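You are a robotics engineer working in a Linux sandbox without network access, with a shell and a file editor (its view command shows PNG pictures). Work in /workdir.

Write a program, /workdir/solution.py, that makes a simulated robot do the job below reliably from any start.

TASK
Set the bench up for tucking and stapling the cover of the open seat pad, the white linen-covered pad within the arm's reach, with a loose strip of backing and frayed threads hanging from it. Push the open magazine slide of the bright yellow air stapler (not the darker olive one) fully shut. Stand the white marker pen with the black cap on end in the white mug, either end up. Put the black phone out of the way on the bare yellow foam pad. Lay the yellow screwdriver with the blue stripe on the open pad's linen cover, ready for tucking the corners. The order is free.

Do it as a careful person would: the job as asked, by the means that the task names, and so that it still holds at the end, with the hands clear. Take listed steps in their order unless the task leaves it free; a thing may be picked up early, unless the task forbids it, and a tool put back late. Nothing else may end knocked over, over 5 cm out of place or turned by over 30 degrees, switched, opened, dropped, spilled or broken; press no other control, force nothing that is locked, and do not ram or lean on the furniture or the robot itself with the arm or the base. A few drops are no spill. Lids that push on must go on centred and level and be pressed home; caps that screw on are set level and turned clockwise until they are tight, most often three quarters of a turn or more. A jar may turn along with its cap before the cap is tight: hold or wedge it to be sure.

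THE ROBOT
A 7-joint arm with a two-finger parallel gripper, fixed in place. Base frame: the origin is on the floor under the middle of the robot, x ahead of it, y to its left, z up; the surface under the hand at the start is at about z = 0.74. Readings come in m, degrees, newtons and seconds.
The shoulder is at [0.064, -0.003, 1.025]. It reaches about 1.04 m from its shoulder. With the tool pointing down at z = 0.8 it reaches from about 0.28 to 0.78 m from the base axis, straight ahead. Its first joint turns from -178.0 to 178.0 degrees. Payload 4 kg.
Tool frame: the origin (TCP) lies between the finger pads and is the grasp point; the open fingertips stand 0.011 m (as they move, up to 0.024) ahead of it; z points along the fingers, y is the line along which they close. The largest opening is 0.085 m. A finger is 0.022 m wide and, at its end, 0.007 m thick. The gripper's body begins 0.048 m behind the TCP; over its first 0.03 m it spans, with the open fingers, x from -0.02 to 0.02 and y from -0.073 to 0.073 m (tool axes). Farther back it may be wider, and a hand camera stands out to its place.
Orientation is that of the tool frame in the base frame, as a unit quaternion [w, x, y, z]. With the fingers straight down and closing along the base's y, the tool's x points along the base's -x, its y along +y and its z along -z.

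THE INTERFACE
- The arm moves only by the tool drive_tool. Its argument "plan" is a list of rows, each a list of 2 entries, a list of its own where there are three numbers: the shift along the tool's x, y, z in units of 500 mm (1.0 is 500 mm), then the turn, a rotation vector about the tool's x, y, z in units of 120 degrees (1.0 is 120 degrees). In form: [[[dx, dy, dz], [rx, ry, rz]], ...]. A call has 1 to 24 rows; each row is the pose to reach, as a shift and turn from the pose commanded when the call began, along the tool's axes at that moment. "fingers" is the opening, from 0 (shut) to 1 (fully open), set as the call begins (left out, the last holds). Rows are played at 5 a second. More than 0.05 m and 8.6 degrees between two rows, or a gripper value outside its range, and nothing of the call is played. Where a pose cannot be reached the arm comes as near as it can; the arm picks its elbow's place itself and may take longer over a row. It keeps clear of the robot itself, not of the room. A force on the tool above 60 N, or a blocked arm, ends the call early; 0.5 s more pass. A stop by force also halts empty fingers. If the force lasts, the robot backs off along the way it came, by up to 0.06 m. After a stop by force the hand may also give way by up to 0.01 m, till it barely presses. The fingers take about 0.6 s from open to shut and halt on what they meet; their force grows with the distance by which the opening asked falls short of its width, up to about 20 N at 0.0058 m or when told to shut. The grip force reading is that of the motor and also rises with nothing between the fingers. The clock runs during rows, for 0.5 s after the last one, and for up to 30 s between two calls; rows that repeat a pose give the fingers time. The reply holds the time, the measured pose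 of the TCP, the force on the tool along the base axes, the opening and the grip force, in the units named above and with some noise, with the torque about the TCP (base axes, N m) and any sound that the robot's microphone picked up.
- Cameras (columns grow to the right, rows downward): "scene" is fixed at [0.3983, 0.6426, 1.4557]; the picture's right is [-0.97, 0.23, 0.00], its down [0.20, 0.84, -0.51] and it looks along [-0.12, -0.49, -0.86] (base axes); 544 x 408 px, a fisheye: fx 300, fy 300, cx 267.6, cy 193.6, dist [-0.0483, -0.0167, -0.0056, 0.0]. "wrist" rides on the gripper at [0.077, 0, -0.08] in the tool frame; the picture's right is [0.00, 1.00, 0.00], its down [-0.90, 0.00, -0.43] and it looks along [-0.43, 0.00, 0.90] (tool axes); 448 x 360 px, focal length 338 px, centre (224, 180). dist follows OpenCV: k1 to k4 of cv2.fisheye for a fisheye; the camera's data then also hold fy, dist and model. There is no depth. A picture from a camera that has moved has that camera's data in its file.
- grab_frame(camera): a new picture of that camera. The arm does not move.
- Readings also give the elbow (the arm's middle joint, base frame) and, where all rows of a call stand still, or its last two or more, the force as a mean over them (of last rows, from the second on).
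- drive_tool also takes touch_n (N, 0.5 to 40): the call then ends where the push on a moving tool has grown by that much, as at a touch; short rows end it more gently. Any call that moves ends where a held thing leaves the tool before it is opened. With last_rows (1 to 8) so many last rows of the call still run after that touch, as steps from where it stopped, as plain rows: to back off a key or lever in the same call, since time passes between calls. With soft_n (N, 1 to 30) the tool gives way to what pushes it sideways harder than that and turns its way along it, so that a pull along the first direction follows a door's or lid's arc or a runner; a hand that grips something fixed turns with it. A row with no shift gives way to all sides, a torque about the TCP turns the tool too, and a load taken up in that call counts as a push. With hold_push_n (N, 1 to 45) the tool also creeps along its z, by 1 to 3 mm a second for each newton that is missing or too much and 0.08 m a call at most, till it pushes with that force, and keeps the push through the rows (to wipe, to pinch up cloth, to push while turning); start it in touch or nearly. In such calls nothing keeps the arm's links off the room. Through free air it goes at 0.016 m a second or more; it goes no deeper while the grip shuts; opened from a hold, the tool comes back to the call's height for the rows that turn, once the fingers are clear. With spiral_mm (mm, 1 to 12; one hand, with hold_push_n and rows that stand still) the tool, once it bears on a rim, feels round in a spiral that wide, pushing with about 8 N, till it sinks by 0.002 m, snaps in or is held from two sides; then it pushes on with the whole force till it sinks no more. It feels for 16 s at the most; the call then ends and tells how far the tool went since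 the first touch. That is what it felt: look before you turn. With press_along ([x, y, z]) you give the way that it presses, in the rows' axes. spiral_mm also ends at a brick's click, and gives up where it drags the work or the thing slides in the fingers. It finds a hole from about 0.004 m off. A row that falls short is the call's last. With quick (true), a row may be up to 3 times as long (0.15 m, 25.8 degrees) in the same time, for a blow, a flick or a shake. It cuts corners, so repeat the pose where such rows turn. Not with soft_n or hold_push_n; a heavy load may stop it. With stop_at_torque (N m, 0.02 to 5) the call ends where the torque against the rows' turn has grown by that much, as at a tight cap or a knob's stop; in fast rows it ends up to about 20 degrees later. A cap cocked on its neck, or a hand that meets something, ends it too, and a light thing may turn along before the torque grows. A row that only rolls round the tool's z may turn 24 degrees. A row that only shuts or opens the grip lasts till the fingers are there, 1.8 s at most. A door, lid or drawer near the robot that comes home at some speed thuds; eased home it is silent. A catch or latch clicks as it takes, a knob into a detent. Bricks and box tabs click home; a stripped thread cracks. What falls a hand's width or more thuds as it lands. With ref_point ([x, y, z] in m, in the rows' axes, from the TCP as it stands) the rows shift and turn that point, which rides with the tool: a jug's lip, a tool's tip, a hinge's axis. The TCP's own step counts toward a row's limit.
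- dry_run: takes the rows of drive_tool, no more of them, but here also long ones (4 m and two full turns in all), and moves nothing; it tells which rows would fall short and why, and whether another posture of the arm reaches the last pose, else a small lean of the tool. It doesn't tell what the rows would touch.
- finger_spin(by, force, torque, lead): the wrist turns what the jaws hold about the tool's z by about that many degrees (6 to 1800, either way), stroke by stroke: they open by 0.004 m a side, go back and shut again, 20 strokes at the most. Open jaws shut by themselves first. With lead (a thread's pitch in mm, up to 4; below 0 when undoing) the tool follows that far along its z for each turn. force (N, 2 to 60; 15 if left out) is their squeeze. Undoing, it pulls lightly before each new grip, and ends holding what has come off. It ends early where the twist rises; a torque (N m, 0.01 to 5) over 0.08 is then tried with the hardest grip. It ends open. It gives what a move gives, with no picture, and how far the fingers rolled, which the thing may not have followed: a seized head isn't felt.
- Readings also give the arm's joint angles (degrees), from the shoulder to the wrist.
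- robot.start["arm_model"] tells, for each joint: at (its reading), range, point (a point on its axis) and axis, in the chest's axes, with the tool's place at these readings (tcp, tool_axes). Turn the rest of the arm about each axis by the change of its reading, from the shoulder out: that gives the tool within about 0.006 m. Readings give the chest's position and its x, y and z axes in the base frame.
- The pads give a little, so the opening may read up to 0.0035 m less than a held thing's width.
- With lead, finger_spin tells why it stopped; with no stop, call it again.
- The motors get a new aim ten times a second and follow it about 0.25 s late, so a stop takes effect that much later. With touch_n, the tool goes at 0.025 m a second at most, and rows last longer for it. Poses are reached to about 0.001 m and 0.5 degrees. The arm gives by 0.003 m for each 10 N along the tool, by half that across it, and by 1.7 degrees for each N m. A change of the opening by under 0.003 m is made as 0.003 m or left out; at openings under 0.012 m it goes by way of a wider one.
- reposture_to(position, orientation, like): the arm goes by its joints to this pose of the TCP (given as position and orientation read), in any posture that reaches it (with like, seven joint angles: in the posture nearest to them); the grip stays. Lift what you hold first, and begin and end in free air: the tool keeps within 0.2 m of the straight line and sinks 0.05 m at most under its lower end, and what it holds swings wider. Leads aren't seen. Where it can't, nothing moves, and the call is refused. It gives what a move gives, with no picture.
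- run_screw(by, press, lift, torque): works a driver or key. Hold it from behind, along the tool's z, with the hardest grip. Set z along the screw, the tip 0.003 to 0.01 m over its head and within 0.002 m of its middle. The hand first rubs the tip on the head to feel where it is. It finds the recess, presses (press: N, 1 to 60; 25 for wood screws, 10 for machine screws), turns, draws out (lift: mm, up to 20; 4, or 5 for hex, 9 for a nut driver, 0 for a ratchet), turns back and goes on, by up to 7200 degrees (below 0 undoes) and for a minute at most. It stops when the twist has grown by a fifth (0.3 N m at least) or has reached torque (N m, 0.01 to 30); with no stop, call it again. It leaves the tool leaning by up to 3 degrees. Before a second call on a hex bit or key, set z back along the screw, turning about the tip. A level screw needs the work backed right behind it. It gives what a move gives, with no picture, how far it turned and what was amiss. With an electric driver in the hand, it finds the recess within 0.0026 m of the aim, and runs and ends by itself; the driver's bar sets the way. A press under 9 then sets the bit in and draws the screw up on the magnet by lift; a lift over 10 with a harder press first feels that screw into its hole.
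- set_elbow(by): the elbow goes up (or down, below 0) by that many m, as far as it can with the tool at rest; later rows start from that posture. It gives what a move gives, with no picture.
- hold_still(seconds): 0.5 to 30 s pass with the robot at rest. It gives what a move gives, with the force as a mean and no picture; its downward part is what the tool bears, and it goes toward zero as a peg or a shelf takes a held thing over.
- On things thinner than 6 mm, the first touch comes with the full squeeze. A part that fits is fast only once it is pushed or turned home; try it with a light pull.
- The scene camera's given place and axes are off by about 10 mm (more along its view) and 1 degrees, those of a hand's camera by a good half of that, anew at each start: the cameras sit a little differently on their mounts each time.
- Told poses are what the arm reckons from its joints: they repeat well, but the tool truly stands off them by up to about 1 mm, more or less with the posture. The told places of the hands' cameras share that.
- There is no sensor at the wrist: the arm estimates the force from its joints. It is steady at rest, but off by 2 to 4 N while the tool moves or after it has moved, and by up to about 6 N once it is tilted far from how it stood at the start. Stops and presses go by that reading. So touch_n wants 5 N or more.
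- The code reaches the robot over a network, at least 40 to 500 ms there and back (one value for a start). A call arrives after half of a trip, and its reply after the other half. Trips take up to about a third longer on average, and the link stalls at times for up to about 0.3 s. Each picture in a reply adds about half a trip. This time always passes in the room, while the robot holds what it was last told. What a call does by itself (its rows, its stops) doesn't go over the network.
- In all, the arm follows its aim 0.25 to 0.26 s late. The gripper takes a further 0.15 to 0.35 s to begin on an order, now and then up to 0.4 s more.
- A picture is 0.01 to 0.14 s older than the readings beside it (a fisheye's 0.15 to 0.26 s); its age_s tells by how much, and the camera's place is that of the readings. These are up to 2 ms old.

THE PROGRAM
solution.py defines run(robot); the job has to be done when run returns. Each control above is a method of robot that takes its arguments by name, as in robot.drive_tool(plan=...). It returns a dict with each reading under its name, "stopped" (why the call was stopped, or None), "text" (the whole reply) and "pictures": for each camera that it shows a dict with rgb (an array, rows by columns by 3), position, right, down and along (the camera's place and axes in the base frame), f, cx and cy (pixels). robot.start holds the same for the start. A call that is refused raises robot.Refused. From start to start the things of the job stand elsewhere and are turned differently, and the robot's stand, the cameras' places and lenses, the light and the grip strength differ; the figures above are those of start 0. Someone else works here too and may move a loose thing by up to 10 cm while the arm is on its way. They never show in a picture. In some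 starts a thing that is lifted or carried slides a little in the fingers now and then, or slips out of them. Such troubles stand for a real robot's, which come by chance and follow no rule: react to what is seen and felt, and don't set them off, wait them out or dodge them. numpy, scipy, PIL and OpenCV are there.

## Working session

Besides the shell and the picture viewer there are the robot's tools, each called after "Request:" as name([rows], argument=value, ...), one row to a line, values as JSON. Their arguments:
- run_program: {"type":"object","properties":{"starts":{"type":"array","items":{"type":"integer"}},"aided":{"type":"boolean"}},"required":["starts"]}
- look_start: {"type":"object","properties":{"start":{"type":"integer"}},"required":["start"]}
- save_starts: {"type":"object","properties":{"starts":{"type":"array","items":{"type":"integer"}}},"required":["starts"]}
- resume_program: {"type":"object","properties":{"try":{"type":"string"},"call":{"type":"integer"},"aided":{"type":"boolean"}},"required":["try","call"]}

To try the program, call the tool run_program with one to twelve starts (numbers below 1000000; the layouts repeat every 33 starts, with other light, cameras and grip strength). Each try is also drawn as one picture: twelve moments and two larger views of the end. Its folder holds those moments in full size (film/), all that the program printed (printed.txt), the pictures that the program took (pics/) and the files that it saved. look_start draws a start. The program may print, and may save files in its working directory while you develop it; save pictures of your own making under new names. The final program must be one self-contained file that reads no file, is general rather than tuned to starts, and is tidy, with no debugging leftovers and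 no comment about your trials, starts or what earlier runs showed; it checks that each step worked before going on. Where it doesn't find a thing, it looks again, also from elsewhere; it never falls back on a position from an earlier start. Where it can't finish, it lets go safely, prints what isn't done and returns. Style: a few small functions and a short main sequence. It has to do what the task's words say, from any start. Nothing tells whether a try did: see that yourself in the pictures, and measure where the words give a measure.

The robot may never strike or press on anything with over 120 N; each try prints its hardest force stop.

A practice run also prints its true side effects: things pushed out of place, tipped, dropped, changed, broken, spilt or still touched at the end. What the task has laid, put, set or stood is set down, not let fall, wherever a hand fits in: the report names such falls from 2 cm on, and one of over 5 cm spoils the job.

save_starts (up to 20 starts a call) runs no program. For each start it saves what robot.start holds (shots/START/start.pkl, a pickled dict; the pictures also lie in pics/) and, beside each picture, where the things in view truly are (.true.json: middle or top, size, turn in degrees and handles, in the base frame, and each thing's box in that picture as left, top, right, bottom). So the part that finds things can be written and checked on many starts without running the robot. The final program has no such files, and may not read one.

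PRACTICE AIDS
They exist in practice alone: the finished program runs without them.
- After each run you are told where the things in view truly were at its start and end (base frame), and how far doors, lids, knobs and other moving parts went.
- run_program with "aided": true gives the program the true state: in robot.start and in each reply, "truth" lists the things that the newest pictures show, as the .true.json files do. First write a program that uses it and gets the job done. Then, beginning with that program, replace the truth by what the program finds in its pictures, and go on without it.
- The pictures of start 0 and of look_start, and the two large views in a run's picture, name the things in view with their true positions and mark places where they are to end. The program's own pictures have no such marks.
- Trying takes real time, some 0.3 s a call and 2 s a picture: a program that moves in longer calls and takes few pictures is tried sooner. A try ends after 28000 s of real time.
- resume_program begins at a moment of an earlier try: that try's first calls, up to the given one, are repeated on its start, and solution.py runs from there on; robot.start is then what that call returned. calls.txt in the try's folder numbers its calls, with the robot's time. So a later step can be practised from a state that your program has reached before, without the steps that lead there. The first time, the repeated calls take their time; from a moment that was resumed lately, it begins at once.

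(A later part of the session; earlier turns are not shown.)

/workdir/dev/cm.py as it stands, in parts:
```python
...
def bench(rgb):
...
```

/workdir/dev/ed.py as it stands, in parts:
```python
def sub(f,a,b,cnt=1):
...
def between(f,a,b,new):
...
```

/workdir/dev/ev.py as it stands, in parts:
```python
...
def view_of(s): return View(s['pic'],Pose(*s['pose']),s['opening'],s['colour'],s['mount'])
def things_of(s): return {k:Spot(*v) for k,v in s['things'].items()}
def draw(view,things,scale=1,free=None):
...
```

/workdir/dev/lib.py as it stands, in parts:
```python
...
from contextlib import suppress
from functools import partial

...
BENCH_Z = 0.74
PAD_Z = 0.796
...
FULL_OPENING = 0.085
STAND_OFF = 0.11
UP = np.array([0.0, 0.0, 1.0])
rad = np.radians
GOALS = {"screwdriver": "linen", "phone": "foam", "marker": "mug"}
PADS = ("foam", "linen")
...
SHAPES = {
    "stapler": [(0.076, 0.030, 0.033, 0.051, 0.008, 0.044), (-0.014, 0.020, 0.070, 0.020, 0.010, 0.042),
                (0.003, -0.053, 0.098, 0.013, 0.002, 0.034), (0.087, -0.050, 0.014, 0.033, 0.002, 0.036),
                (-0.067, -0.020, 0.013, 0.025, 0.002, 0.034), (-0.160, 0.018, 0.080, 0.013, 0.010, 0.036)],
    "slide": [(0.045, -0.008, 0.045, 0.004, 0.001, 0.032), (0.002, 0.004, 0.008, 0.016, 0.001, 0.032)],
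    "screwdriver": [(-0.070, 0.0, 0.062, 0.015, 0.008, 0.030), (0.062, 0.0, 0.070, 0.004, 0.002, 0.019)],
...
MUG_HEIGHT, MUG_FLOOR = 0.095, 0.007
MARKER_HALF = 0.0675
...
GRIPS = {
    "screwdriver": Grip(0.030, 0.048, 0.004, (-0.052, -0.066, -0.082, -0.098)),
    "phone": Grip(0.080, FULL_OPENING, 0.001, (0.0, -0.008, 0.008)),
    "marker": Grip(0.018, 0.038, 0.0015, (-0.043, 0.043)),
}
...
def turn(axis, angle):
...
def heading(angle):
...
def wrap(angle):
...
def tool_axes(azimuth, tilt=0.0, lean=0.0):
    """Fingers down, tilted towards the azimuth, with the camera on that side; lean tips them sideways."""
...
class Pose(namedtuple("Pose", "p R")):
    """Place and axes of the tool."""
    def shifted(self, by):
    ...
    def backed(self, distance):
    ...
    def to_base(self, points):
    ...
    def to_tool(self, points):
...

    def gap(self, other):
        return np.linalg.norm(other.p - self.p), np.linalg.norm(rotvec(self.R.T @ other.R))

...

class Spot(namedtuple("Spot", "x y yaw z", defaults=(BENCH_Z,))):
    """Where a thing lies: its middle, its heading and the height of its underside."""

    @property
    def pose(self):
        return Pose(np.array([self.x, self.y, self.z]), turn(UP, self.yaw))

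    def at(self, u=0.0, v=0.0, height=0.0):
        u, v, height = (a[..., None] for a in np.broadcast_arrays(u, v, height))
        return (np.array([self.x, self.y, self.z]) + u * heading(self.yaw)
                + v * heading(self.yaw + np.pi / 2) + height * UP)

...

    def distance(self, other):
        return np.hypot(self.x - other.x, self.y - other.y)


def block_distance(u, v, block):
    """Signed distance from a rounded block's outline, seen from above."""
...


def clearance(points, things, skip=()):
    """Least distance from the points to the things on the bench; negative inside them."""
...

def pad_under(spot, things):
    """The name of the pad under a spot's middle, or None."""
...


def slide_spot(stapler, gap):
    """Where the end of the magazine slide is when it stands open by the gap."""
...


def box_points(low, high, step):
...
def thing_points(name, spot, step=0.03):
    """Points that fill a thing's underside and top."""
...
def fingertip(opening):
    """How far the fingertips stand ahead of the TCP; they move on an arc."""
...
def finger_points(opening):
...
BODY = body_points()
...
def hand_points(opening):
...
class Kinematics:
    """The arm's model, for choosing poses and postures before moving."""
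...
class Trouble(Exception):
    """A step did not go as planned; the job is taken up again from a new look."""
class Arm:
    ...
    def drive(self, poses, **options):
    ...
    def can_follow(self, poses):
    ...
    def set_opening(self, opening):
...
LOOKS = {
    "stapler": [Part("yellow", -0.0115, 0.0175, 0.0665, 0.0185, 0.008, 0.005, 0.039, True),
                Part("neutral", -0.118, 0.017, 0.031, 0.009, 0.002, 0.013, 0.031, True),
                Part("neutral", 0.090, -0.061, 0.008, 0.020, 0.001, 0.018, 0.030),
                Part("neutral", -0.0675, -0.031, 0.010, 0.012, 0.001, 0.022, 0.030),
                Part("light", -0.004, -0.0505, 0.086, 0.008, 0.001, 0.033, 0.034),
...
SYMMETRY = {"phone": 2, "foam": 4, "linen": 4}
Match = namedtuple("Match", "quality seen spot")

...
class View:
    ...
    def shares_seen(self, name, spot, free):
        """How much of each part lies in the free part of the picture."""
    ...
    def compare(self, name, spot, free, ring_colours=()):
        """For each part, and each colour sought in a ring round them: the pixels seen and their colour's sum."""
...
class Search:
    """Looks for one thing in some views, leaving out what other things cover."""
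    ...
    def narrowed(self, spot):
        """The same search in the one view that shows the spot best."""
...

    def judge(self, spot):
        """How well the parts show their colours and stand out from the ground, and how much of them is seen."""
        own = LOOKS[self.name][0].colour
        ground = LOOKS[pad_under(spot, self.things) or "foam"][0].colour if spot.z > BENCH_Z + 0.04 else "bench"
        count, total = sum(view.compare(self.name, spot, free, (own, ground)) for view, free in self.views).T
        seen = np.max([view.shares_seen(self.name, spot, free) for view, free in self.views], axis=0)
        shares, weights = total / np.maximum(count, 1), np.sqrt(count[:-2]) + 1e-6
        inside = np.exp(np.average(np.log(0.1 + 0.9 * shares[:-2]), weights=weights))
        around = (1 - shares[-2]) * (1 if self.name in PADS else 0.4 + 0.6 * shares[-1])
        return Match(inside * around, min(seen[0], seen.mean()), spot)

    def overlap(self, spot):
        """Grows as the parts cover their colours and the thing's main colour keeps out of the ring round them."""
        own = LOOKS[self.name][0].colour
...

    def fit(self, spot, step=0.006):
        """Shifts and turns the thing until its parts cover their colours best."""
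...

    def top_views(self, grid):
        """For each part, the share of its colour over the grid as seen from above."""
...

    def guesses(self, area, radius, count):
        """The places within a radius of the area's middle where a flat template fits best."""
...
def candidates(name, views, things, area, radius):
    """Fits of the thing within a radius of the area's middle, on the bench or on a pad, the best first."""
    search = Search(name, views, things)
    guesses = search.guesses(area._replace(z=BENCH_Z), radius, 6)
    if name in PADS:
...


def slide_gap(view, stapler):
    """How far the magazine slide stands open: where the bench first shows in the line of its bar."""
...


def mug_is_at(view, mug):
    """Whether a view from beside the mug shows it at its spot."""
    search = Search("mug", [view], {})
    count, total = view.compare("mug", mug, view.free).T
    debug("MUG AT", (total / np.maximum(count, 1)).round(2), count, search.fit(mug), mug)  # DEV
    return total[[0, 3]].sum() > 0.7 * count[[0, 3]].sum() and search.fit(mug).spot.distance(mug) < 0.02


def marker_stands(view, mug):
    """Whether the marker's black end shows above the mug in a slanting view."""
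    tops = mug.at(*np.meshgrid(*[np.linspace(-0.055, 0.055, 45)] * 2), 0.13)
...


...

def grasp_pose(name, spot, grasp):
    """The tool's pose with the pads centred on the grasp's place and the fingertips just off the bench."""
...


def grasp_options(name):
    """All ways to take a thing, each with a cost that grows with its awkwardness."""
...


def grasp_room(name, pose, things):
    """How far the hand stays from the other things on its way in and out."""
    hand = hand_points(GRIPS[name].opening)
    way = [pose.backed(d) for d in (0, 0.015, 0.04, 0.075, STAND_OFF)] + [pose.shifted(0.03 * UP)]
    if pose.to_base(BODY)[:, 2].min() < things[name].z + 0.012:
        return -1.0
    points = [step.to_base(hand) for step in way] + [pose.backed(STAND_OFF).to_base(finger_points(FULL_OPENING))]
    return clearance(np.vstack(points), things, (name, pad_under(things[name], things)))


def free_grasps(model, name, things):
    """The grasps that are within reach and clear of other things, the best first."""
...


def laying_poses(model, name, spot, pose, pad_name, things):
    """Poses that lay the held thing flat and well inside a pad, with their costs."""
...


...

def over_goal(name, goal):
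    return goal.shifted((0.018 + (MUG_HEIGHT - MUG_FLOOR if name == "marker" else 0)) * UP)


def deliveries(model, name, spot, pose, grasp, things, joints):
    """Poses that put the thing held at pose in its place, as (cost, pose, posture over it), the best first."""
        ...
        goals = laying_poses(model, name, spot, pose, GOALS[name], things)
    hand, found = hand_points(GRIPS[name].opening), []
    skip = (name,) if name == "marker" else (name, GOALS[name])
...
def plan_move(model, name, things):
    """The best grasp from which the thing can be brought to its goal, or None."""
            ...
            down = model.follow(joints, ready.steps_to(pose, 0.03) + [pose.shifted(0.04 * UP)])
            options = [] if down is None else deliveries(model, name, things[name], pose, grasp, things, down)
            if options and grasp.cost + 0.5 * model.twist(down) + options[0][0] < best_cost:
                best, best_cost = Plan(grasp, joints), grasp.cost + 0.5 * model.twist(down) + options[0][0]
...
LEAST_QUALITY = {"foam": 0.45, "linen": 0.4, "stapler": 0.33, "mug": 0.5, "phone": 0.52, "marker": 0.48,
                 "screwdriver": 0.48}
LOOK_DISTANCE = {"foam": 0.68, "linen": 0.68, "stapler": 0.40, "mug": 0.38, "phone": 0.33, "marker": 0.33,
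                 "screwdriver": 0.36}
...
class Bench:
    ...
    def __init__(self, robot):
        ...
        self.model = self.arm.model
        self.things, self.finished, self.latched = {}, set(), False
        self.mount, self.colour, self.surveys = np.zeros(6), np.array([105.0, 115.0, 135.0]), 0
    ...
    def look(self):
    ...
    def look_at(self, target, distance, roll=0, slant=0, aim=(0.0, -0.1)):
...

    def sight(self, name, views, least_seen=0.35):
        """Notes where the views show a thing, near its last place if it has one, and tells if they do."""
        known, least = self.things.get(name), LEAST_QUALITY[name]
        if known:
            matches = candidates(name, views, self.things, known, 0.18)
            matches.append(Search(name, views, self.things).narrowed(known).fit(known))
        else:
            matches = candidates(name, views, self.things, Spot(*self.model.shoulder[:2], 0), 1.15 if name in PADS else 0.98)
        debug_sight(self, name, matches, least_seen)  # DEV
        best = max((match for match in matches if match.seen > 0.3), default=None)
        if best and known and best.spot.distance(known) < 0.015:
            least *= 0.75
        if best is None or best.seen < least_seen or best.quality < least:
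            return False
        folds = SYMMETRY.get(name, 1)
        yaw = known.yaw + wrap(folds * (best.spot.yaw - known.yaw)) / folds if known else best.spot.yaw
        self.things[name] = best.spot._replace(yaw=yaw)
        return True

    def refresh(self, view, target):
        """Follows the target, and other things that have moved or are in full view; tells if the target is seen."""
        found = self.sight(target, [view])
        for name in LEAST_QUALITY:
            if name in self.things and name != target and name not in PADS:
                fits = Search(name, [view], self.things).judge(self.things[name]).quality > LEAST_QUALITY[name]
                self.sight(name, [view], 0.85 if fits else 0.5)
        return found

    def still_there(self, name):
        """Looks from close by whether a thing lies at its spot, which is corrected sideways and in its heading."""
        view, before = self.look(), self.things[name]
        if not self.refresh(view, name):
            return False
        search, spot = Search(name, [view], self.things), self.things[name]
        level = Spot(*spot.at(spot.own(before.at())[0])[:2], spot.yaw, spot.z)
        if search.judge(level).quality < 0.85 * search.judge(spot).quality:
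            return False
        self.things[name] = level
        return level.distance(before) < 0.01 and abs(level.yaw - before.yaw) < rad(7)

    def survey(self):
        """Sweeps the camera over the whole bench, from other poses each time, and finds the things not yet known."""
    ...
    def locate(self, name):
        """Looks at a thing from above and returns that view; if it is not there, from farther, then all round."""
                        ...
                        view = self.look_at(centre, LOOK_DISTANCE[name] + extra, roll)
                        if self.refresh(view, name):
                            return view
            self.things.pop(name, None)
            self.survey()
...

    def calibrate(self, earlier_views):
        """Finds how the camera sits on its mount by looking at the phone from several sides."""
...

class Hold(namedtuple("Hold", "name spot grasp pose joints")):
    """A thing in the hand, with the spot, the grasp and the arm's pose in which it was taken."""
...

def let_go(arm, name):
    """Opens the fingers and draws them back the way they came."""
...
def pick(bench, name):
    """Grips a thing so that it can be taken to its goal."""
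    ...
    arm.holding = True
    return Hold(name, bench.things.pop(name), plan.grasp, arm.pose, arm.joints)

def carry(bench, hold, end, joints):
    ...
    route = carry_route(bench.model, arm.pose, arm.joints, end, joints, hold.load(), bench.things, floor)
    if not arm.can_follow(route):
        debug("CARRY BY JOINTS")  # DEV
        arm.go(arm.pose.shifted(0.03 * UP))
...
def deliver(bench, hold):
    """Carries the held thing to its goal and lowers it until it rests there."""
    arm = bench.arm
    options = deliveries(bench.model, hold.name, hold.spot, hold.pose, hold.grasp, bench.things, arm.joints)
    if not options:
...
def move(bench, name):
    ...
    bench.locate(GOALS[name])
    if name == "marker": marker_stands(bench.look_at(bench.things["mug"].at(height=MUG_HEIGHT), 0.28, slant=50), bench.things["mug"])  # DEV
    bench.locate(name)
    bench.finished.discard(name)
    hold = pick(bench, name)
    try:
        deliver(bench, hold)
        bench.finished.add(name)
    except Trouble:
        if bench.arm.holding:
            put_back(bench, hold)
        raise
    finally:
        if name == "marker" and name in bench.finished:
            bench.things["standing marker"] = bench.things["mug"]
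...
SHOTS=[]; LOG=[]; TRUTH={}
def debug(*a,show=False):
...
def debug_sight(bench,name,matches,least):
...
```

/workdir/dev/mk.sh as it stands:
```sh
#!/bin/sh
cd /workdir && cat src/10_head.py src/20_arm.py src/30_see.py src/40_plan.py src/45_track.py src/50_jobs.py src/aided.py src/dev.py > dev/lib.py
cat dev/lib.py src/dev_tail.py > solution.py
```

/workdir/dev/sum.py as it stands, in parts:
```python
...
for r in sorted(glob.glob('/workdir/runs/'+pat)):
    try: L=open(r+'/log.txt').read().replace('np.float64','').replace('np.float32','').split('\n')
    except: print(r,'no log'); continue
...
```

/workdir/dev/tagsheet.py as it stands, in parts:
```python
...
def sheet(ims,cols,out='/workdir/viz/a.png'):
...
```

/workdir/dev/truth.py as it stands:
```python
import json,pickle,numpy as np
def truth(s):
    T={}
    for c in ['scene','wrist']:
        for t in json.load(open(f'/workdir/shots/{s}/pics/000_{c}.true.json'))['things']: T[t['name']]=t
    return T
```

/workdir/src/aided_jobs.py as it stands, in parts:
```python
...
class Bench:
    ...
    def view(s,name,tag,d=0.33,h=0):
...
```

View /workdir/viz/a.png

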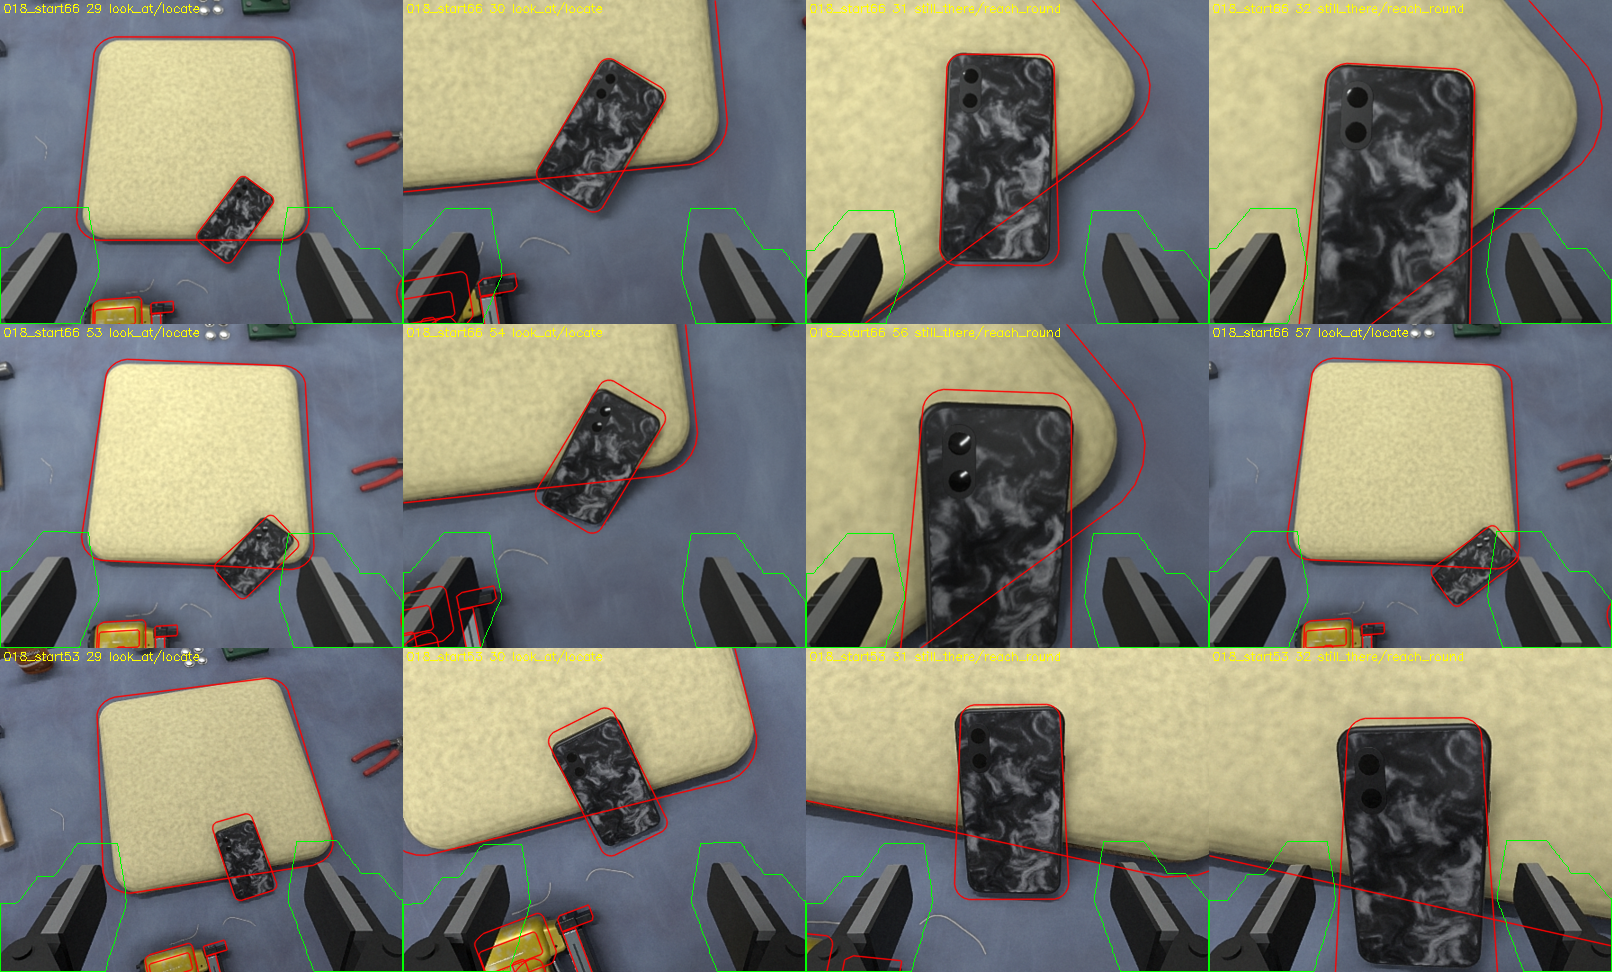

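```bash
cd /workdir && cat dev/ed.py; for r in 018_start44 018_start34 017_start12; do echo == $r; grep -B9 'TROUBLE.*slipped' runs/$r/log.txt | cut -c1-170 | sed 's/np.float64//g'; done; cat dev/planall.py; cp -r src src_v1
```

```text
def sub(f,a,b,cnt=1):
    s=open(f).read(); assert a in s,(f,a); open(f,'w').write(s.replace(a,b,cnt))
def between(f,a,b,new):
    s=open(f).read(); i=s.index(a); j=s.index(b,i) if b else len(s); open(f,'w').write(s[:i]+new+s[j:])
H,A,S,P,T,J=('/workdir/src/'+n+'.py' for n in ('10_head','20_arm','30_see','40_plan','45_track','50_jobs'))
== 018_start44
   t=253.0 [0.691, 0.0599, 0.7607] F [-0.5, -0.3, -1.3] w 0.0801 [28, 60, 4, 93, -97, -44, 38]   
   t=254.3 [0.6914, 0.0601, 0.7779] F [-0.8, -0.1, -2.0] w 0.0801 [28, 58, 3, 93, -98, -44, 40]   
dry every row is in reach
   t=259.5 [0.8333, 0.2721, 0.8817] F [-0.6, 1.4, -2.0] w 0.0801 [26, 56, -3, 74, -86, -25, 52]   
   t=264.4 [0.8574, 0.4624, 0.8487] F [-1.2, 1.5, -3.9] w 0.0801 [33, 68, 7, 53, -67, 3, 46]   
   t=268.7 [0.8502, 0.5118, 0.8343] F [0.2, 0.6, -0.8] w 0.0374 [38, 76, 29, 34, -53, 27, 32] NOT ARRIVED 0.0026 0.2 stopped in row 18: the held thing left the tool; the 
   t=271.2 [0.8503, 0.5116, 0.8343] F [0.4, 0.6, -1.0] w 0.0851 [38, 76, 29, 34, -53, 27, 32]   
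   t=272.6 [0.832, 0.4983, 0.8534] F [0.7, 2.2, -0.9] w 0.0851 [39, 70, 24, 45, -55, 23, 39]   
   t=274.1 [0.7826, 0.4614, 0.9055] F [2.1, -0.2, -2.1] w 0.0851 [37, 56, 14, 64, -56, 16, 51]   
TROUBLE phone the thing slipped out of the fingers
--
   t=383.4 [0.7233, -0.128, 0.7683] F [1.1, -0.9, -2.4] w 0.0168 [-23, 56, -4, 80, -41, 30, 84]   
GRIP marker 0.0168
   t=384.4 [0.723, -0.1278, 0.7727] F [2.0, 0.4, -2.7] w 0.0168 [-23, 55, -4, 80, -40, 31, 83]   
   t=385.8 [0.7237, -0.1285, 0.7888] F [2.1, 0.5, -1.6] w 0.0168 [-23, 54, -3, 80, -40, 33, 82]   
dry every row is in reach
   t=387.5 [0.7237, -0.1281, 0.8749] F [0.5, -0.4, -2.0] w 0.0 [-20, 46, 2, 77, -37, 42, 75] NOT ARRIVED 0.1388 52.4 stopped in row 4: the held thing left the tool; the c
   t=389.9 [0.7239, -0.1285, 0.875] F [0.4, -0.4, -1.9] w 0.0444 [-20, 46, 2, 77, -37, 42, 75]   
   t=391.4 [0.7098, -0.1352, 0.901] F [0.7, -0.4, -1.8] w 0.0444 [-21, 43, 2, 78, -36, 45, 74]   
   t=392.8 [0.6749, -0.1545, 0.9705] F [-0.9, 0.7, -3.0] w 0.0444 [-24, 36, 3, 79, -34, 52, 73]   
TROUBLE marker the thing slipped out of the fingers
== 018_start34
   t=631.5 [0.6441, -0.4453, 0.7682] F [-0.2, 0.9, 0.4] w 0.0205 [-37, 70, 1, 36, -1, 67, -91]   
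GRIP marker 0.0205
   t=632.5 [0.644, -0.4449, 0.7726] F [-0.1, 0.1, -0.9] w 0.0205 [-37, 70, 1, 36, -1, 67, -91]   
   t=633.7 [0.6439, -0.4452, 0.7877] F [-0.1, 1.0, -1.1] w 0.0205 [-37, 69, 1, 35, -1, 69, -91]   
dry every row is in reach
   t=635.3 [0.6438, -0.4447, 0.8893] F [-0.1, 1.4, 0.5] w 0.0 [-37, 66, 2, 25, -1, 83, -91] NOT ARRIVED 0.1364 35.4 stopped in row 4: the held thing left the tool; the co
   t=637.4 [0.6439, -0.4449, 0.8893] F [-0.5, 0.9, 0.6] w 0.0442 [-37, 66, 2, 25, -1, 83, -91]   
   t=638.6 [0.6406, -0.4426, 0.9188] F [-0.1, 1.0, 0.9] w 0.0442 [-37, 64, 2, 22, -2, 87, -91]   
   t=641.8 [0.6319, -0.435, 0.9973] F [0.1, 0.5, 1.4] w 0.0442 [-38, 68, -40, 2, 40, 104, -92]   
TROUBLE marker the thing slipped out of the fingers
== 017_start12
   t=288.5 [0.4497, -0.2127, 0.7617] F [0.9, -0.2, -2.1] w 0.08 [-20, 63, 7, 68, 3, 84, -165]   
   t=290.1 [0.449, -0.2127, 0.7779] F [1.1, -0.1, -4.7] w 0.08 [-20, 61, 7, 68, 3, 85, -165]   
dry every row is in reach
   t=295.5 [0.6201, -0.2018, 0.9059] F [-0.4, 0.5, -2.1] w 0.08 [-20, 54, -10, 48, 14, 88, -113]   
   t=300.7 [0.8039, -0.1451, 0.8653] F [-1.0, -0.1, -1.5] w 0.08 [-16, 62, -22, 42, 28, 64, -59]   
   t=305.2 [0.9232, -0.0779, 0.8327] F [-0.2, -0.2, 0.7] w 0.0 [-12, 70, -26, 39, 38, 41, -21] NOT ARRIVED 0.0012 0.1 stopped in row 16: the held thing left the tool; the
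   t=307.9 [0.923, -0.0777, 0.8326] F [0.3, -1.3, 1.4] w 0.0853 [-12, 70, -26, 39, 38, 41, -21]   
   t=309.5 [0.9057, -0.0758, 0.857] F [0.9, -1.8, -0.6] w 0.0853 [-13, 66, -26, 46, 38, 39, -23]   
   t=311.3 [0.8606, -0.0688, 0.9227] F [-0.2, -0.7, 1.1] w 0.0853 [-14, 54, -25, 58, 36, 39, -25]   
TROUBLE phone the thing slipped out of the fingers
import sys,time; sys.path.insert(0,'/workdir/dev')
from lib import *
from truth import truth
for s in range(33):
    d=pickle.load(open(f'/workdir/shots/{s}/start.pkl','rb')); m=Kinematics(d); th=from_truth(truth(s).values())
    t=time.time(); out=[]
    for g in (0.10,0.125):
        p=plan_push(m,th,g); out.append(p and (int(np.degrees(p[0]).round()),p[1]))
    for n in GOALS:
        p=plan_move(m,n,th); out.append(p and '%s %.1f %.3f %d t%d l%d'%(n[:2],p.grasp.cost,p.grasp.place,p.grasp.flip,round(np.degrees(p.grasp.tilt)),round(np.degrees(p.grasp.lean)))); th.pop(n)
    print(s,out,'%.1fs'%(time.time()-t))
```

```bash
cd /workdir && python3 - <<'E'
import sys; sys.path.insert(0,'dev')
from ed import *
# geometry
sub(H,'''    def gap(self, other):
''','''    def carrying(self, local):
        """A pose given in this one's frame, in the base frame."""
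        return Pose(self.to_base(local.p), self.R @ local.R)

    def seen_from(self, frame):
        return Pose(frame.to_tool(self.p), frame.R.T @ self.R)

    def gap(self, other):
''')
between(H,'class Spot(','    def distance(self, other)','''class Spot(namedtuple("Spot", "x y yaw z pitch roll", defaults=(BENCH_Z, 0.0, 0.0))):
    """Where a thing lies: the middle of its underside, its heading and, if it leans, its tilt."""

    @property
    def pose(self):
        return Pose(np.array([self.x, self.y, self.z]), turn(UP, self.yaw) @ turn((self.roll, self.pitch, 0), 1))

    def at(self, u=0.0, v=0.0, height=0.0):
        return self.pose.to_base(np.stack(np.broadcast_arrays(u, v, height), axis=-1))

    def own(self, points):
        local = self.pose.to_tool(points)
        return local[..., 0], local[..., 1]

    def nudged(self, u=0.0, v=0.0, yaw=0.0, z=0.0, pitch=0.0, roll=0.0):
        x, y, _ = u * heading(self.yaw) + v * heading(self.yaw + np.pi / 2)
        return Spot(*np.add(self, (x, y, yaw, z, pitch, roll)))

''')
between(H,'def pad_under','def slide_spot','''def pad_under(spot, things, margin=0.0):
    """The name of the pad under a spot's middle or within a margin of it, or None."""
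    for pad in PADS:
        if pad in things and block_distance(*things[pad].own(spot.at()), SHAPES[pad][0]) < margin:
            return pad
    return None


''')
# seeing
between(S,'    def judge(self, spot):','    def overlap(self','''    def judge(self, spot):
        """How well the parts show their colours and stand out from the ground, and how much of them is seen."""
        parts = LOOKS[self.name]
        pad = spot.z > BENCH_Z + 0.005 and pad_under(spot, self.things, 0.08)
        ring = (parts[0].colour, "bench") + ((LOOKS[pad][0].colour,) if pad else ())
        count, total = sum(view.compare(self.name, spot, free, ring) for view, free in self.views).T
        seen = np.max([view.shares_seen(self.name, spot, free) for view, free in self.views], axis=0)
        shares, (spill, *ground) = np.split(total / np.maximum(count, 1), [len(parts)])
        inside = np.exp(np.average(np.log(0.1 + 0.9 * shares), weights=np.sqrt(count[:len(parts)]) + 1e-6))
        around = (1 - spill) * (1 if self.name in PADS else 0.4 + 0.6 * min(sum(ground), 1))
        return Match(inside * around, min(seen[0], seen.mean()), spot)

''')
between(S,'    def fit(self, spot, step','    def top_views','''    def fit(self, spot, freedoms=FLAT, steps=(0.006, 0.002)):
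        """Moves the thing, in the ways left free, until its parts cover their colours best."""
        lever = max(abs(part.u) + part.half_u for part in LOOKS[self.name])
        scales = np.array([1 if freedom in ("u", "v", "z") else 1 / lever for freedom in freedoms])
        simplex = np.vstack([np.zeros(len(freedoms)), np.eye(len(freedoms))])
        for step in steps:
            def moved(change, start=spot):
                return start.nudged(**dict(zip(freedoms, change * scales)))
            options = dict(initial_simplex=step * simplex, xatol=step / 12, fatol=np.inf)
            spot = moved(minimize(lambda x: -self.overlap(moved(x)), simplex[0], method="Nelder-Mead", options=options).x)
            if self.name == "mug" and step == steps[0]:
                spot = max((spot._replace(yaw=yaw) for yaw in rad(np.arange(0, 360, 10))), key=self.overlap)
        return self.judge(spot)

''')
sub(S,'''Match = namedtuple(''','''FLAT, SIDEWAYS, LEANING = ("u", "v", "yaw"), ("v", "yaw"), ("u", "v", "yaw", "z", "pitch", "roll")
Match = namedtuple(''')
sub(S,'search.guesses(area._replace(z=BENCH_Z), radius, 6)','search.guesses(Spot(area.x, area.y, 0.0), radius, 6)')
between(S,'def mug_is_at','def marker_stands','''def mug_is_at(view, mug):
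    """Whether a view from beside the mug shows its colour at its spot, and no clear mug next to that."""
    count, total = view.compare("mug", mug, view.free).T
    match = Search("mug", [view], {}).fit(mug)
    debug("MUG AT", (total / np.maximum(count, 1)).round(2), count, match, mug)  # DEV
    elsewhere = match.quality > 0.5 and match.spot.distance(mug) > 0.02
    return total[[0, 3]].sum() > 0.7 * count[[0, 3]].sum() and not elsewhere


''')
E
sh dev/mk.sh; cat > dev/t6.py <<'E'
from ev import *
def load(r): return pickle.load(open('/workdir/runs/%s/shots.pkl'%r,'rb'))
ims=[]
for r,idx in (('018_start66',(30,31)),('018_start66',(54,55)),('018_start66',(58,59)),('018_start53',(30,31)),('018_start53',(26,27)),('018_start35',(22,23))):
    S=load(r); V=[view_of(S[i]) for i in idx]; th=things_of(S[idx[1]]); t=[t for t in S[idx[0]]['truth'] if 'phone' in t['name']][0]
    se=Search('phone',V,th); t0=time.time()
    m=se.fit(th['phone'],LEANING,(0.015,0.008,0.004,0.002))
    sp=m.spot
    print(r,idx,'q %.2f'%m.quality,(sp.at(0,0,0.005)-t['centre'])*1000,'tilt %.1f / %s'%(np.degrees(np.hypot(sp.pitch,sp.roll)),t.get('tilt')),np.degrees([sp.pitch,sp.roll]),'%.1fs'%(time.time()-t0), thing_points('phone',sp)[:,2].min())
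    ims+=[draw(v,{'phone':sp},0.9) for v in V]
tagsheet.sheet(ims,4)
E
cd dev && python3 t6.py
```

```text
018_start66 (30, 31) q 0.94 [ 0.28  0.25 -5.29] tilt 11.1 / 8 [ 7.61 -8.05] 0.2s 0.7681876808492646
018_start66 (54, 55) q 0.91 [ 1.75 -0.22 -6.6 ] tilt 28.9 / 30 [ 22.15 -18.54] 0.2s 0.7334689536018624
018_start66 (58, 59) q 0.86 [ 0.25  2.57 -5.05] tilt 17.5 / 25 [11.76 12.96] 0.2s 0.7419218362171389
018_start53 (30, 31) q 0.90 [ 1.19  0.97 -1.5 ] tilt 31.9 / 33 [-30.26  10.22] 0.2s 0.7373931108140724
018_start53 (26, 27) q 0.79 [ 0.56  0.31 -1.74] tilt 1.8 / 0 [-1.73  0.57] 0.2s 0.7355745419903643
018_start35 (22, 23) q 0.66 [-0.51 -1.05 -1.74] tilt 12.8 / 0 [ 7.11 10.66] 0.2s 0.7216502499964836
```

View /workdir/viz/a.png

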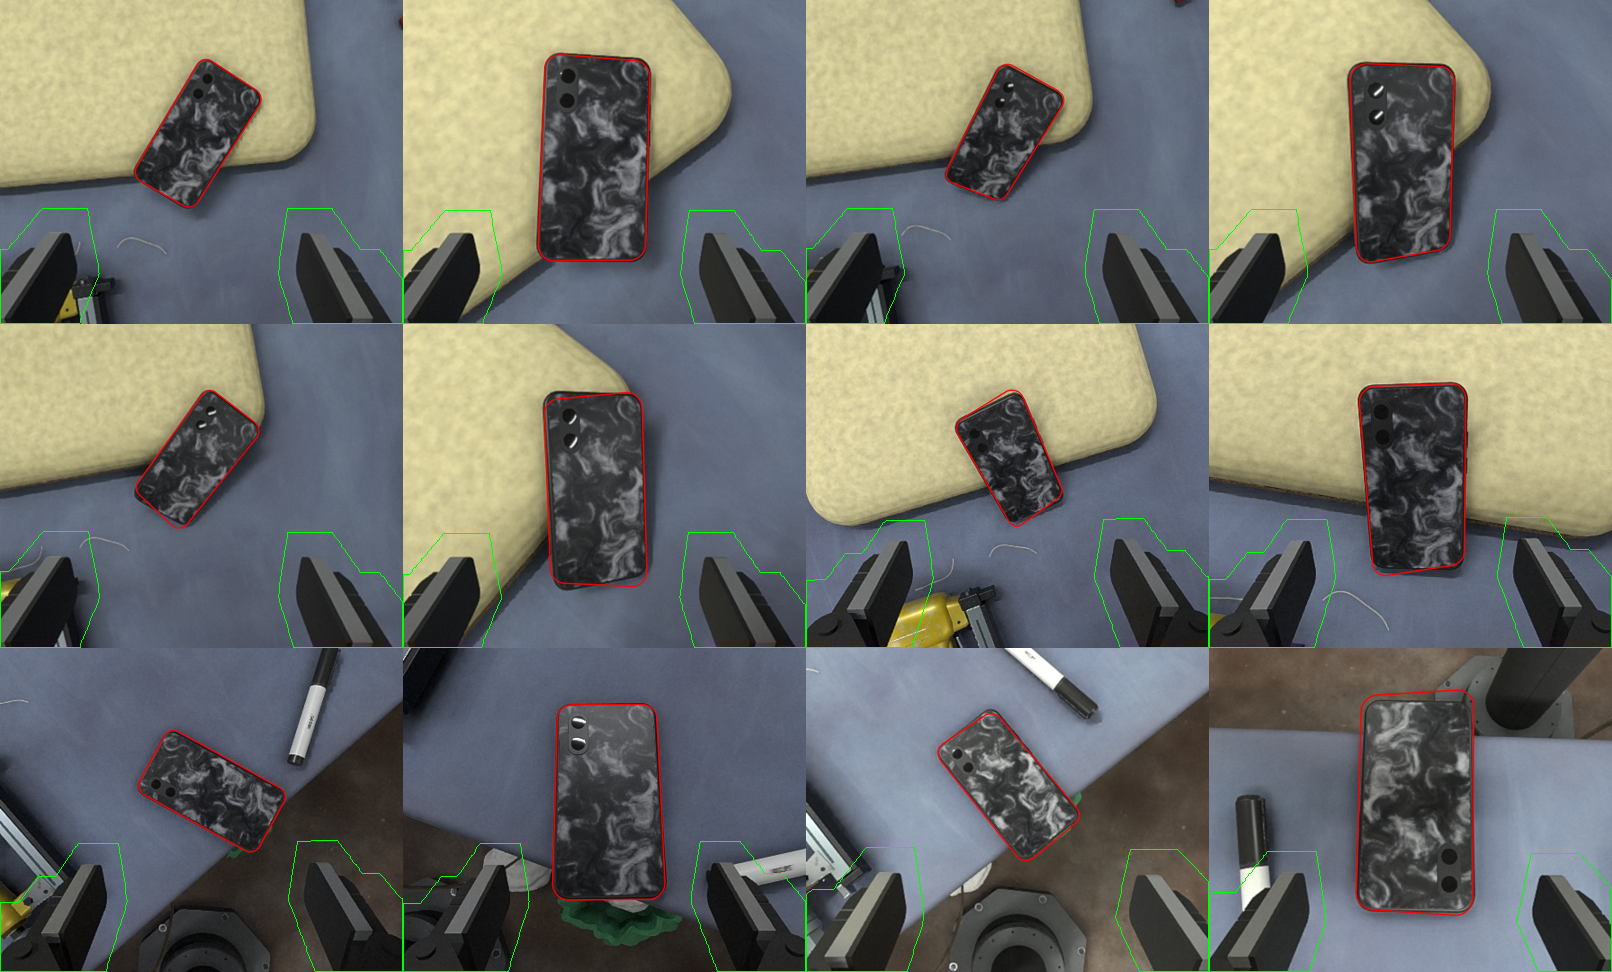

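```bash
cd /workdir && python3 - <<'E'
import sys; sys.path.insert(0,'dev')
from ed import *
sub(H,'from functools import partial','from functools import lru_cache, partial')
sub(H,'''def block_distance(''','''ORIGIN = Spot(0.0, 0.0, 0.0, 0.0)


def block_distance(''')
between(P,'def grasp_pose','def grasp_options','''@lru_cache(maxsize=None)
def own_grasp_pose(name, place, flip, tilt, lean):
    """The tool's pose in the thing's frame, the pads centred on the place and the tips just over its underside."""
    grip, height = GRIPS[name], SHAPES[name][0][5]
    R = tool_axes(flip * np.pi, tilt, lean)
    rise = np.cross(R[:, 1], heading(flip * np.pi))
    tips = np.vstack([finger_points(grip.width), finger_points(grip.opening)]) @ R.T
    p = np.array([place, 0.0, height / 2])
    p = p + rise * (grip.tip_height - p[2] - tips[:, 2].min()) / rise[2]
    tip = fingertip(grip.width)
    pad = box_points((-0.011, 0, tip - 0.037), (0.011, 0, tip), 0.002) @ R.T + p
    touching = pad[pad[:, 2] < max(0.8 * height, pad[:, 2].min() + 0.002)]
    return Pose(p + (place - touching[:, 0].mean()) * heading(0), R)


def grasp_pose(name, spot, grasp):
    return spot.pose.carrying(own_grasp_pose(name, *grasp[1:]))


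''')
between(P,'def grasp_room','def free_grasps','''def grasp_room(name, pose, things):
    """How far the hand stays from the other things on its way in and out."""
    hand, spot = hand_points(GRIPS[name].opening), things[name]
    way = [pose.backed(d) for d in (0, 0.015, 0.04, 0.075, STAND_OFF)] + [pose.shifted(0.03 * UP)]
    if pose.to_base(BODY)[:, 2].min() < spot.z + 0.012 or pose.to_base(hand)[:, 2].min() < BENCH_Z - 0.001:
        return -1.0
    points = [step.to_base(hand) for step in way] + [pose.backed(STAND_OFF).to_base(finger_points(FULL_OPENING))]
    return clearance(np.vstack(points), things, (name, supporting_pad(spot, things)))


''')
between(P,'def laying_poses','def over_goal','''def laying_poses(model, name, held, pad_name, things):
    """Poses that lay the held thing flat and well inside a pad, with their costs."""
    pad, block = things[pad_name], SHAPES[pad_name][0]
    middles = pad.at(*box_points((-0.18, -0.18, block[5]), (0.18, 0.18, block[5]), 0.012).T)
    for yaw in rad(np.arange(-180, 180, 10)):
        turned = ORIGIN._replace(yaw=yaw)
        p, R = turned.pose.carrying(held).shifted(middles)
        margin = -block_distance(*pad.own(middles[:, None] + thing_points(name, turned)), block).max(axis=1)
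        strain = np.maximum(model.strain(p, R), model.strain(p + 0.06 * UP, R))
        cost = 4 * np.maximum(0, 1 - margin / 0.10) ** 2 + strain ** 2 - margin
        cost[(margin < 0.03) | (strain > 1)] = np.inf
        best = cost.argmin()
        if np.isfinite(cost[best]):
            yield cost[best], Pose(p[best], R)


def standing_poses(model, held, mug):
    """Poses that stand the held marker's free end on the middle of the mug's floor, with their costs."""
    end = -np.sign(held.p[0])
    from_foot = held.shifted(-np.array([end * MARKER_HALF, 0.0, 0.009]))
    for yaw in rad(np.arange(-180, 180, 10)):
        goal = Spot(mug.x, mug.y, yaw, mug.z + MUG_FLOOR, end * np.pi / 2).pose.carrying(from_foot)
        strain = max(model.strain(*goal), model.strain(*goal.shifted((MUG_HEIGHT + 0.02) * UP)))
        if strain < 1:
            yield 2 * strain ** 2, goal


''')
between(P,'def deliveries','    hand, found =','''def deliveries(model, name, held, things, joints):
    """Ways to put a thing in its place, held being the tool's pose in its frame: (cost, pose, posture over it)."""
    if name == "marker":
        goals = standing_poses(model, held, things["mug"])
    else:
        goals = laying_poses(model, name, held, GOALS[name], things)
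''')
sub(P,'''            options = [] if down is None else deliveries(model, name, things[name], pose, grasp, things, down)
''','''            options = [] if down is None else deliveries(model, name, grasp_pose(name, ORIGIN, grasp), things, down)
''')
sub(H,'''def slide_spot''','''def supporting_pad(spot, things):
    """The name of the pad that a thing lies or leans on, or None."""
    return pad_under(spot, things, 0.08) if spot.z > BENCH_Z + 0.005 else None


def slide_spot''')
sub(S,'''        parts = LOOKS[self.name]
        pad = spot.z > BENCH_Z + 0.005 and pad_under(spot, self.things, 0.08)
''','''        parts, pad = LOOKS[self.name], supporting_pad(spot, self.things)
''')
sub(S,'''def slide_gap''','''def leaning_fit(name, views, things):
    """The best fit of a thing that may lean on something; it is taken as flat on the bench if that fits as well."""
    search, seen = Search(name, views, things), things[name]
    freedoms = LEANING if name == "phone" else LEANING[:-1]
    seeds = [Spot(seen.x, seen.y, seen.yaw + flip, BENCH_Z + height, pitch, roll)
             for flip in rad([0] if name in SYMMETRY else [0, 180]) for height in (0.02, 0.05)
             for pitch in rad([-12, 12]) for roll in rad([-12, 12] if "roll" in freedoms else [0])]
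    rough = max((search.fit(seed, freedoms, (0.02, 0.008)).spot for seed in seeds), key=search.overlap)
    leaning = search.fit(rough, freedoms, (0.008, 0.004, 0.002))
    flat = search.fit(Spot(*leaning.spot[:3]))
    debug_leaning(name, leaning, flat)  # DEV
    return flat if flat.quality > 0.9 * leaning.quality and leaning.spot.z < BENCH_Z + 0.006 else leaning


def slide_gap''')
# tracking
sub(T,'''self.things, self.finished, self.latched = {}, set(), False''','''self.things, self.finished, self.dropped, self.latched = {}, set(), set(), False''')
between(T,'    def sight(','    def survey','''    def sight(self, name, views, least_seen=0.35):
        """Notes where the views show a thing, near its last place if it has one, and tells if they do."""
        known, least = self.things.get(name), LEAST_QUALITY[name] * (0.7 if name in self.dropped else 1)
        if known:
            stay = Search(name, views, self.things).narrowed(known).fit(known)
            matches = candidates(name, views, self.things, known, 0.18) + [stay._replace(quality=1.1 * stay.quality)]
        else:
            matches = candidates(name, views, self.things, Spot(*self.model.shoulder[:2], 0), 1.15 if name in PADS else 0.98)
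        debug_sight(self, name, matches, least_seen)  # DEV
        best = max((match for match in matches if match.seen > 0.3), default=None)
        if best and known and best.spot.distance(known) < 0.015:
            least *= 0.8
        if best is None or best.seen < least_seen or best.quality < least:
            return False
        folds = SYMMETRY.get(name, 1)
        yaw = known.yaw + wrap(folds * (best.spot.yaw - known.yaw)) / folds if known else best.spot.yaw
        self.things[name] = best.spot._replace(yaw=yaw)
        return True

    def follow_others(self, view, target):
        """Corrects the places of things other than the target that have moved or are in full view."""
        for name in LEAST_QUALITY:
            if name in self.things and name != target and name not in PADS and name not in self.dropped:
                fits = Search(name, [view], self.things).judge(self.things[name]).quality > LEAST_QUALITY[name]
                self.sight(name, [view], 0.85 if fits else 0.5)

    def still_there(self, name):
        """Looks from close by whether a thing lies at its spot, which is corrected sideways and in its heading."""
        view, before = self.look(), self.things[name]
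        self.follow_others(view, name)
        here = Search(name, [view], self.things).fit(before, SIDEWAYS)
        rivals = [match.quality for match in candidates(name, [view], self.things, before, 0.18) if match.seen > 0.3]
        debug_sight(self, name, [here], 0); debug("    rivals", np.round(rivals, 2))  # DEV
        if here.quality < max([0.6 * LEAST_QUALITY[name]] + [0.8 * quality for quality in rivals]):
            self.sight(name, [view])
            return False
        self.things[name] = here.spot
        return here.spot.distance(before) < 0.01 and abs(here.spot.yaw - before.yaw) < rad(7)

''')
sub(T,'''                        if self.refresh(view, name):
                            return view
''','''                        if self.sight(name, [view]):
                            self.follow_others(view, name)
                            return view
''')
sub(T,'''    def calibrate(''','''    def study(self, name):
        """Looks from three sides at a thing that was dropped, as it may have come to lean on something."""
        views = [self.look_at(self.things[name].at(), LOOK_DISTANCE[name] - 0.06, roll, slant)
                 for roll, slant in ((-75, 28), (0, 30), (75, 28))]
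        match = leaning_fit(name, views, self.things)
        if match.quality < 0.8 * LEAST_QUALITY[name]:
            raise Trouble(f"it is not clear how the {name} lies")
        self.things[name] = match.spot

    def calibrate(''')
# jobs
between(J,'class Hold','def let_go','''class Hold(namedtuple("Hold", "name spot pose joints")):
    """A thing in the hand, with the spot and the arm's pose and posture in which it was taken."""

    def spot_with(self, pose, things):
        """The spot under the thing when the hand is at the pose."""
        (x, y, _), R = pose.carrying(self.spot.pose.seen_from(self.pose))
        spot = Spot(x, y, np.arctan2(R[1, 0], R[0, 0]))
        return spot._replace(z=PAD_Z) if pad_under(spot, things) else spot

    def load(self):
        """Points of the hand and the thing, in the tool's frame."""
        thing = self.pose.to_tool(thing_points(self.name, self.spot, 0.01))
        return np.vstack([hand_points(GRIPS[self.name].width), thing])


''')
sub(J,'bench.things.pop(name), plan.grasp, arm.pose','bench.things.pop(name), arm.pose')
sub(J,'hold.name, hold.spot, hold.pose, hold.grasp, bench.things, arm.joints)','hold.name, hold.pose.seen_from(hold.spot.pose), bench.things, arm.joints)')
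sub(J,'''    if name == "marker": marker_stands(bench.look_at(bench.things["mug"].at(height=MUG_HEIGHT), 0.28, slant=50), bench.things["mug"])  # DEV
    bench.locate(name)
    bench.finished.discard(name)
    hold = pick(bench, name)
    try:
        deliver(bench, hold)
        bench.finished.add(name)
    except Trouble:
''','''    bench.locate(name)
    if name in bench.dropped:
        bench.study(name)
    bench.finished.discard(name)
    hold = pick(bench, name)
    try:
        deliver(bench, hold)
        bench.finished.add(name)
        bench.dropped.discard(name)
    except Trouble:
        bench.dropped.add(name)
''')
sub(J,'''    if not arm.can_follow(route):
        debug("CARRY''','''    debug_drop(bench, hold, route)  # DEV
    if not arm.can_follow(route):
        debug("CARRY''')
open('src/dev.py','a').write('''def debug_leaning(name,leaning,flat):
    key={'phone':'mobile phone','marker':'marker pen','screwdriver':'blue-striped screwdriver'}[name]
    t=[t for s in SHOTS[-3:] for t in s['truth'] or [] if t['name']==key]
    sp=leaning.spot; h=SHAPES[name][0][5]/2
    debug('LEANING',name,'q %.2f flat %.2f'%(leaning.quality,flat.quality),'z %.3f'%sp.z,np.degrees([sp.pitch,sp.roll]).round(1),t and ((sp.at(0,0,h)-t[-1]['centre'])*1000).round(1),t and t[-1].get('tilt'))
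DROPS=__DROPS__; DROPPED=[]
def debug_drop(bench,hold,route):
    """Test rig: lets a thing fall once on its way, near the edge of its pad or anywhere."""
    if DROPPED.count(hold.name)>=DROPS.get(hold.name,0) or sys._getframe(2).f_code.co_name!='deliver': return
    DROPPED.append(hold.name); rng=np.random.default_rng(int(bench.robot.start['pictures']['wrist']['rgb'].sum())+len(DROPPED))
    k=rng.integers(2,len(route))
    if hold.name!='marker' and not pad_under(hold.spot,bench.things,0.06):
        g=GOALS[hold.name]; d=np.array([block_distance(*bench.things[g].own(hold.spot_with(p,{}).at()),SHAPES[g][0]) for p in route])
        k=np.abs(d-rng.uniform(-0.045,0.045)).argmin()+1
    bench.arm.drive(route[:k]); debug('TEST DROP',hold.name,k,len(route),show=True)
    bench.arm.holding=False; bench.arm.set_opening(GRIPS[hold.name].opening); raise Trouble('test drop')
''')
open('dev/mk.sh','w').write('''#!/bin/sh
D="${1:-dict()}"
cd /workdir && cat src/10_head.py src/20_arm.py src/30_see.py src/40_plan.py src/45_track.py src/50_jobs.py src/aided.py src/dev.py | sed "s/__DROPS__/$D/" > dev/lib.py
cat dev/lib.py src/dev_tail.py > solution.py
''')
E
sh dev/mk.sh "dict(phone=1,screwdriver=1,marker=1)"; cat > dev/t7.py <<'E'
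from ev import *
def load(r): return pickle.load(open('/workdir/runs/%s/shots.pkl'%r,'rb'))
for r,idx in (('018_start66',(30,31)),('018_start66',(54,55)),('018_start66',(58,59)),('018_start53',(30,31)),('018_start53',(26,27)),('018_start35',(22,23))):
    S=load(r); V=[view_of(S[i]) for i in idx]; th=things_of(S[idx[1]]); SHOTS[:]=[S[i] for i in idx]; t0=time.time()
    m=leaning_fit('phone',V,th); print(r,idx,LOG[-1],'%.1fs'%(time.time()-t0))
    d=pickle.load(open('/workdir/shots/%d/start.pkl'%(int(r[9:])%33),'rb')); th['phone']=m.spot
    plan_move(Kinematics(d),'phone',th); print('   ',LOG[-1].replace('array',''))
E
cd dev && python3 t7.py; sed -i 's/out.append(p and (int(np.degrees(p\[0\]).round()),p\[1\]))/out.append(bool(p))/' planall.py
```

```text
018_start66 (30, 31) LEANING phone q 0.94 flat 0.26 z 0.784 [ 7.  -8.1] [ 0.3  0.2 -5.2] 8 1.3s
    plan phone [([1., 0., 1.]), ([40.,  0.]), ([ 50.,  43.,   0.,  99., -85., -27.,  45.]), ([0.7 , 0.6 , 0.81]), ([ 41.,  67.,  -0.,  46., -12.,  28.,  18.])] 1.86
018_start66 (54, 55) LEANING phone q 0.92 flat 0.37 z 0.774 [ 21.9 -18.3] [ 1.8 -0.1 -6.7] 30 1.2s
    plan phone [([0.62, 0.  , 1.  ]), ([25.,  0.]), ([ 39.,  41.,  -0., 114., -25., -26., -10.]), ([0.71, 0.53, 0.81]), ([39., 70., -0., 31., -1., 54.,  1.])] 2.58
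018_start66 (58, 59) LEANING phone q 0.93 flat 0.48 z 0.767 [ 15.4 -21. ] [-0.1  0.  -4.8] 25 1.5s
    plan phone [([0.75, 0.  , 1.  ]), ([30.,  0.]), ([ 41.,  41.,  -0., 115., -39., -29.,  -8.]), ([0.72, 0.54, 0.81]), ([39., 70., -0., 33., -1., 47.,  2.])] 1.93
018_start53 (30, 31) LEANING phone q 0.91 flat 0.39 z 0.779 [-31.   -8.4] [ 1.2  3.2 -4.5] 33 1.3s
    plan phone None inf
018_start53 (26, 27) LEANING phone q 0.79 flat 0.78 z 0.738 [-1.8  0.9] [ 0.6  0.4 -1.9] 0 1.3s
    plan phone [([1., 0., 0.]), ([40.,  0.]), ([-27.,  42.,   0., 103., -54.,  52., 133.]), ([0.77, 0.52, 0.81]), ([35., 68., -0., 43., -6., 29.,  9.])] 2.47
018_start35 (22, 23) LEANING phone q 0.65 flat 0.65 z 0.745 [ 5.2 22.3] [-1.7 -2.3  4.9] 0 1.3s
    plan phone [([0.88, 0.  , 1.  ]), ([35.,  0.]), ([ -26.,   64.,    0.,   46.,   15.,  102., -156.]), ([ 0.92, -0.09,  0.81]), ([-5., 67., -0., 42.,  5., 36., -8.])] 2.3
```

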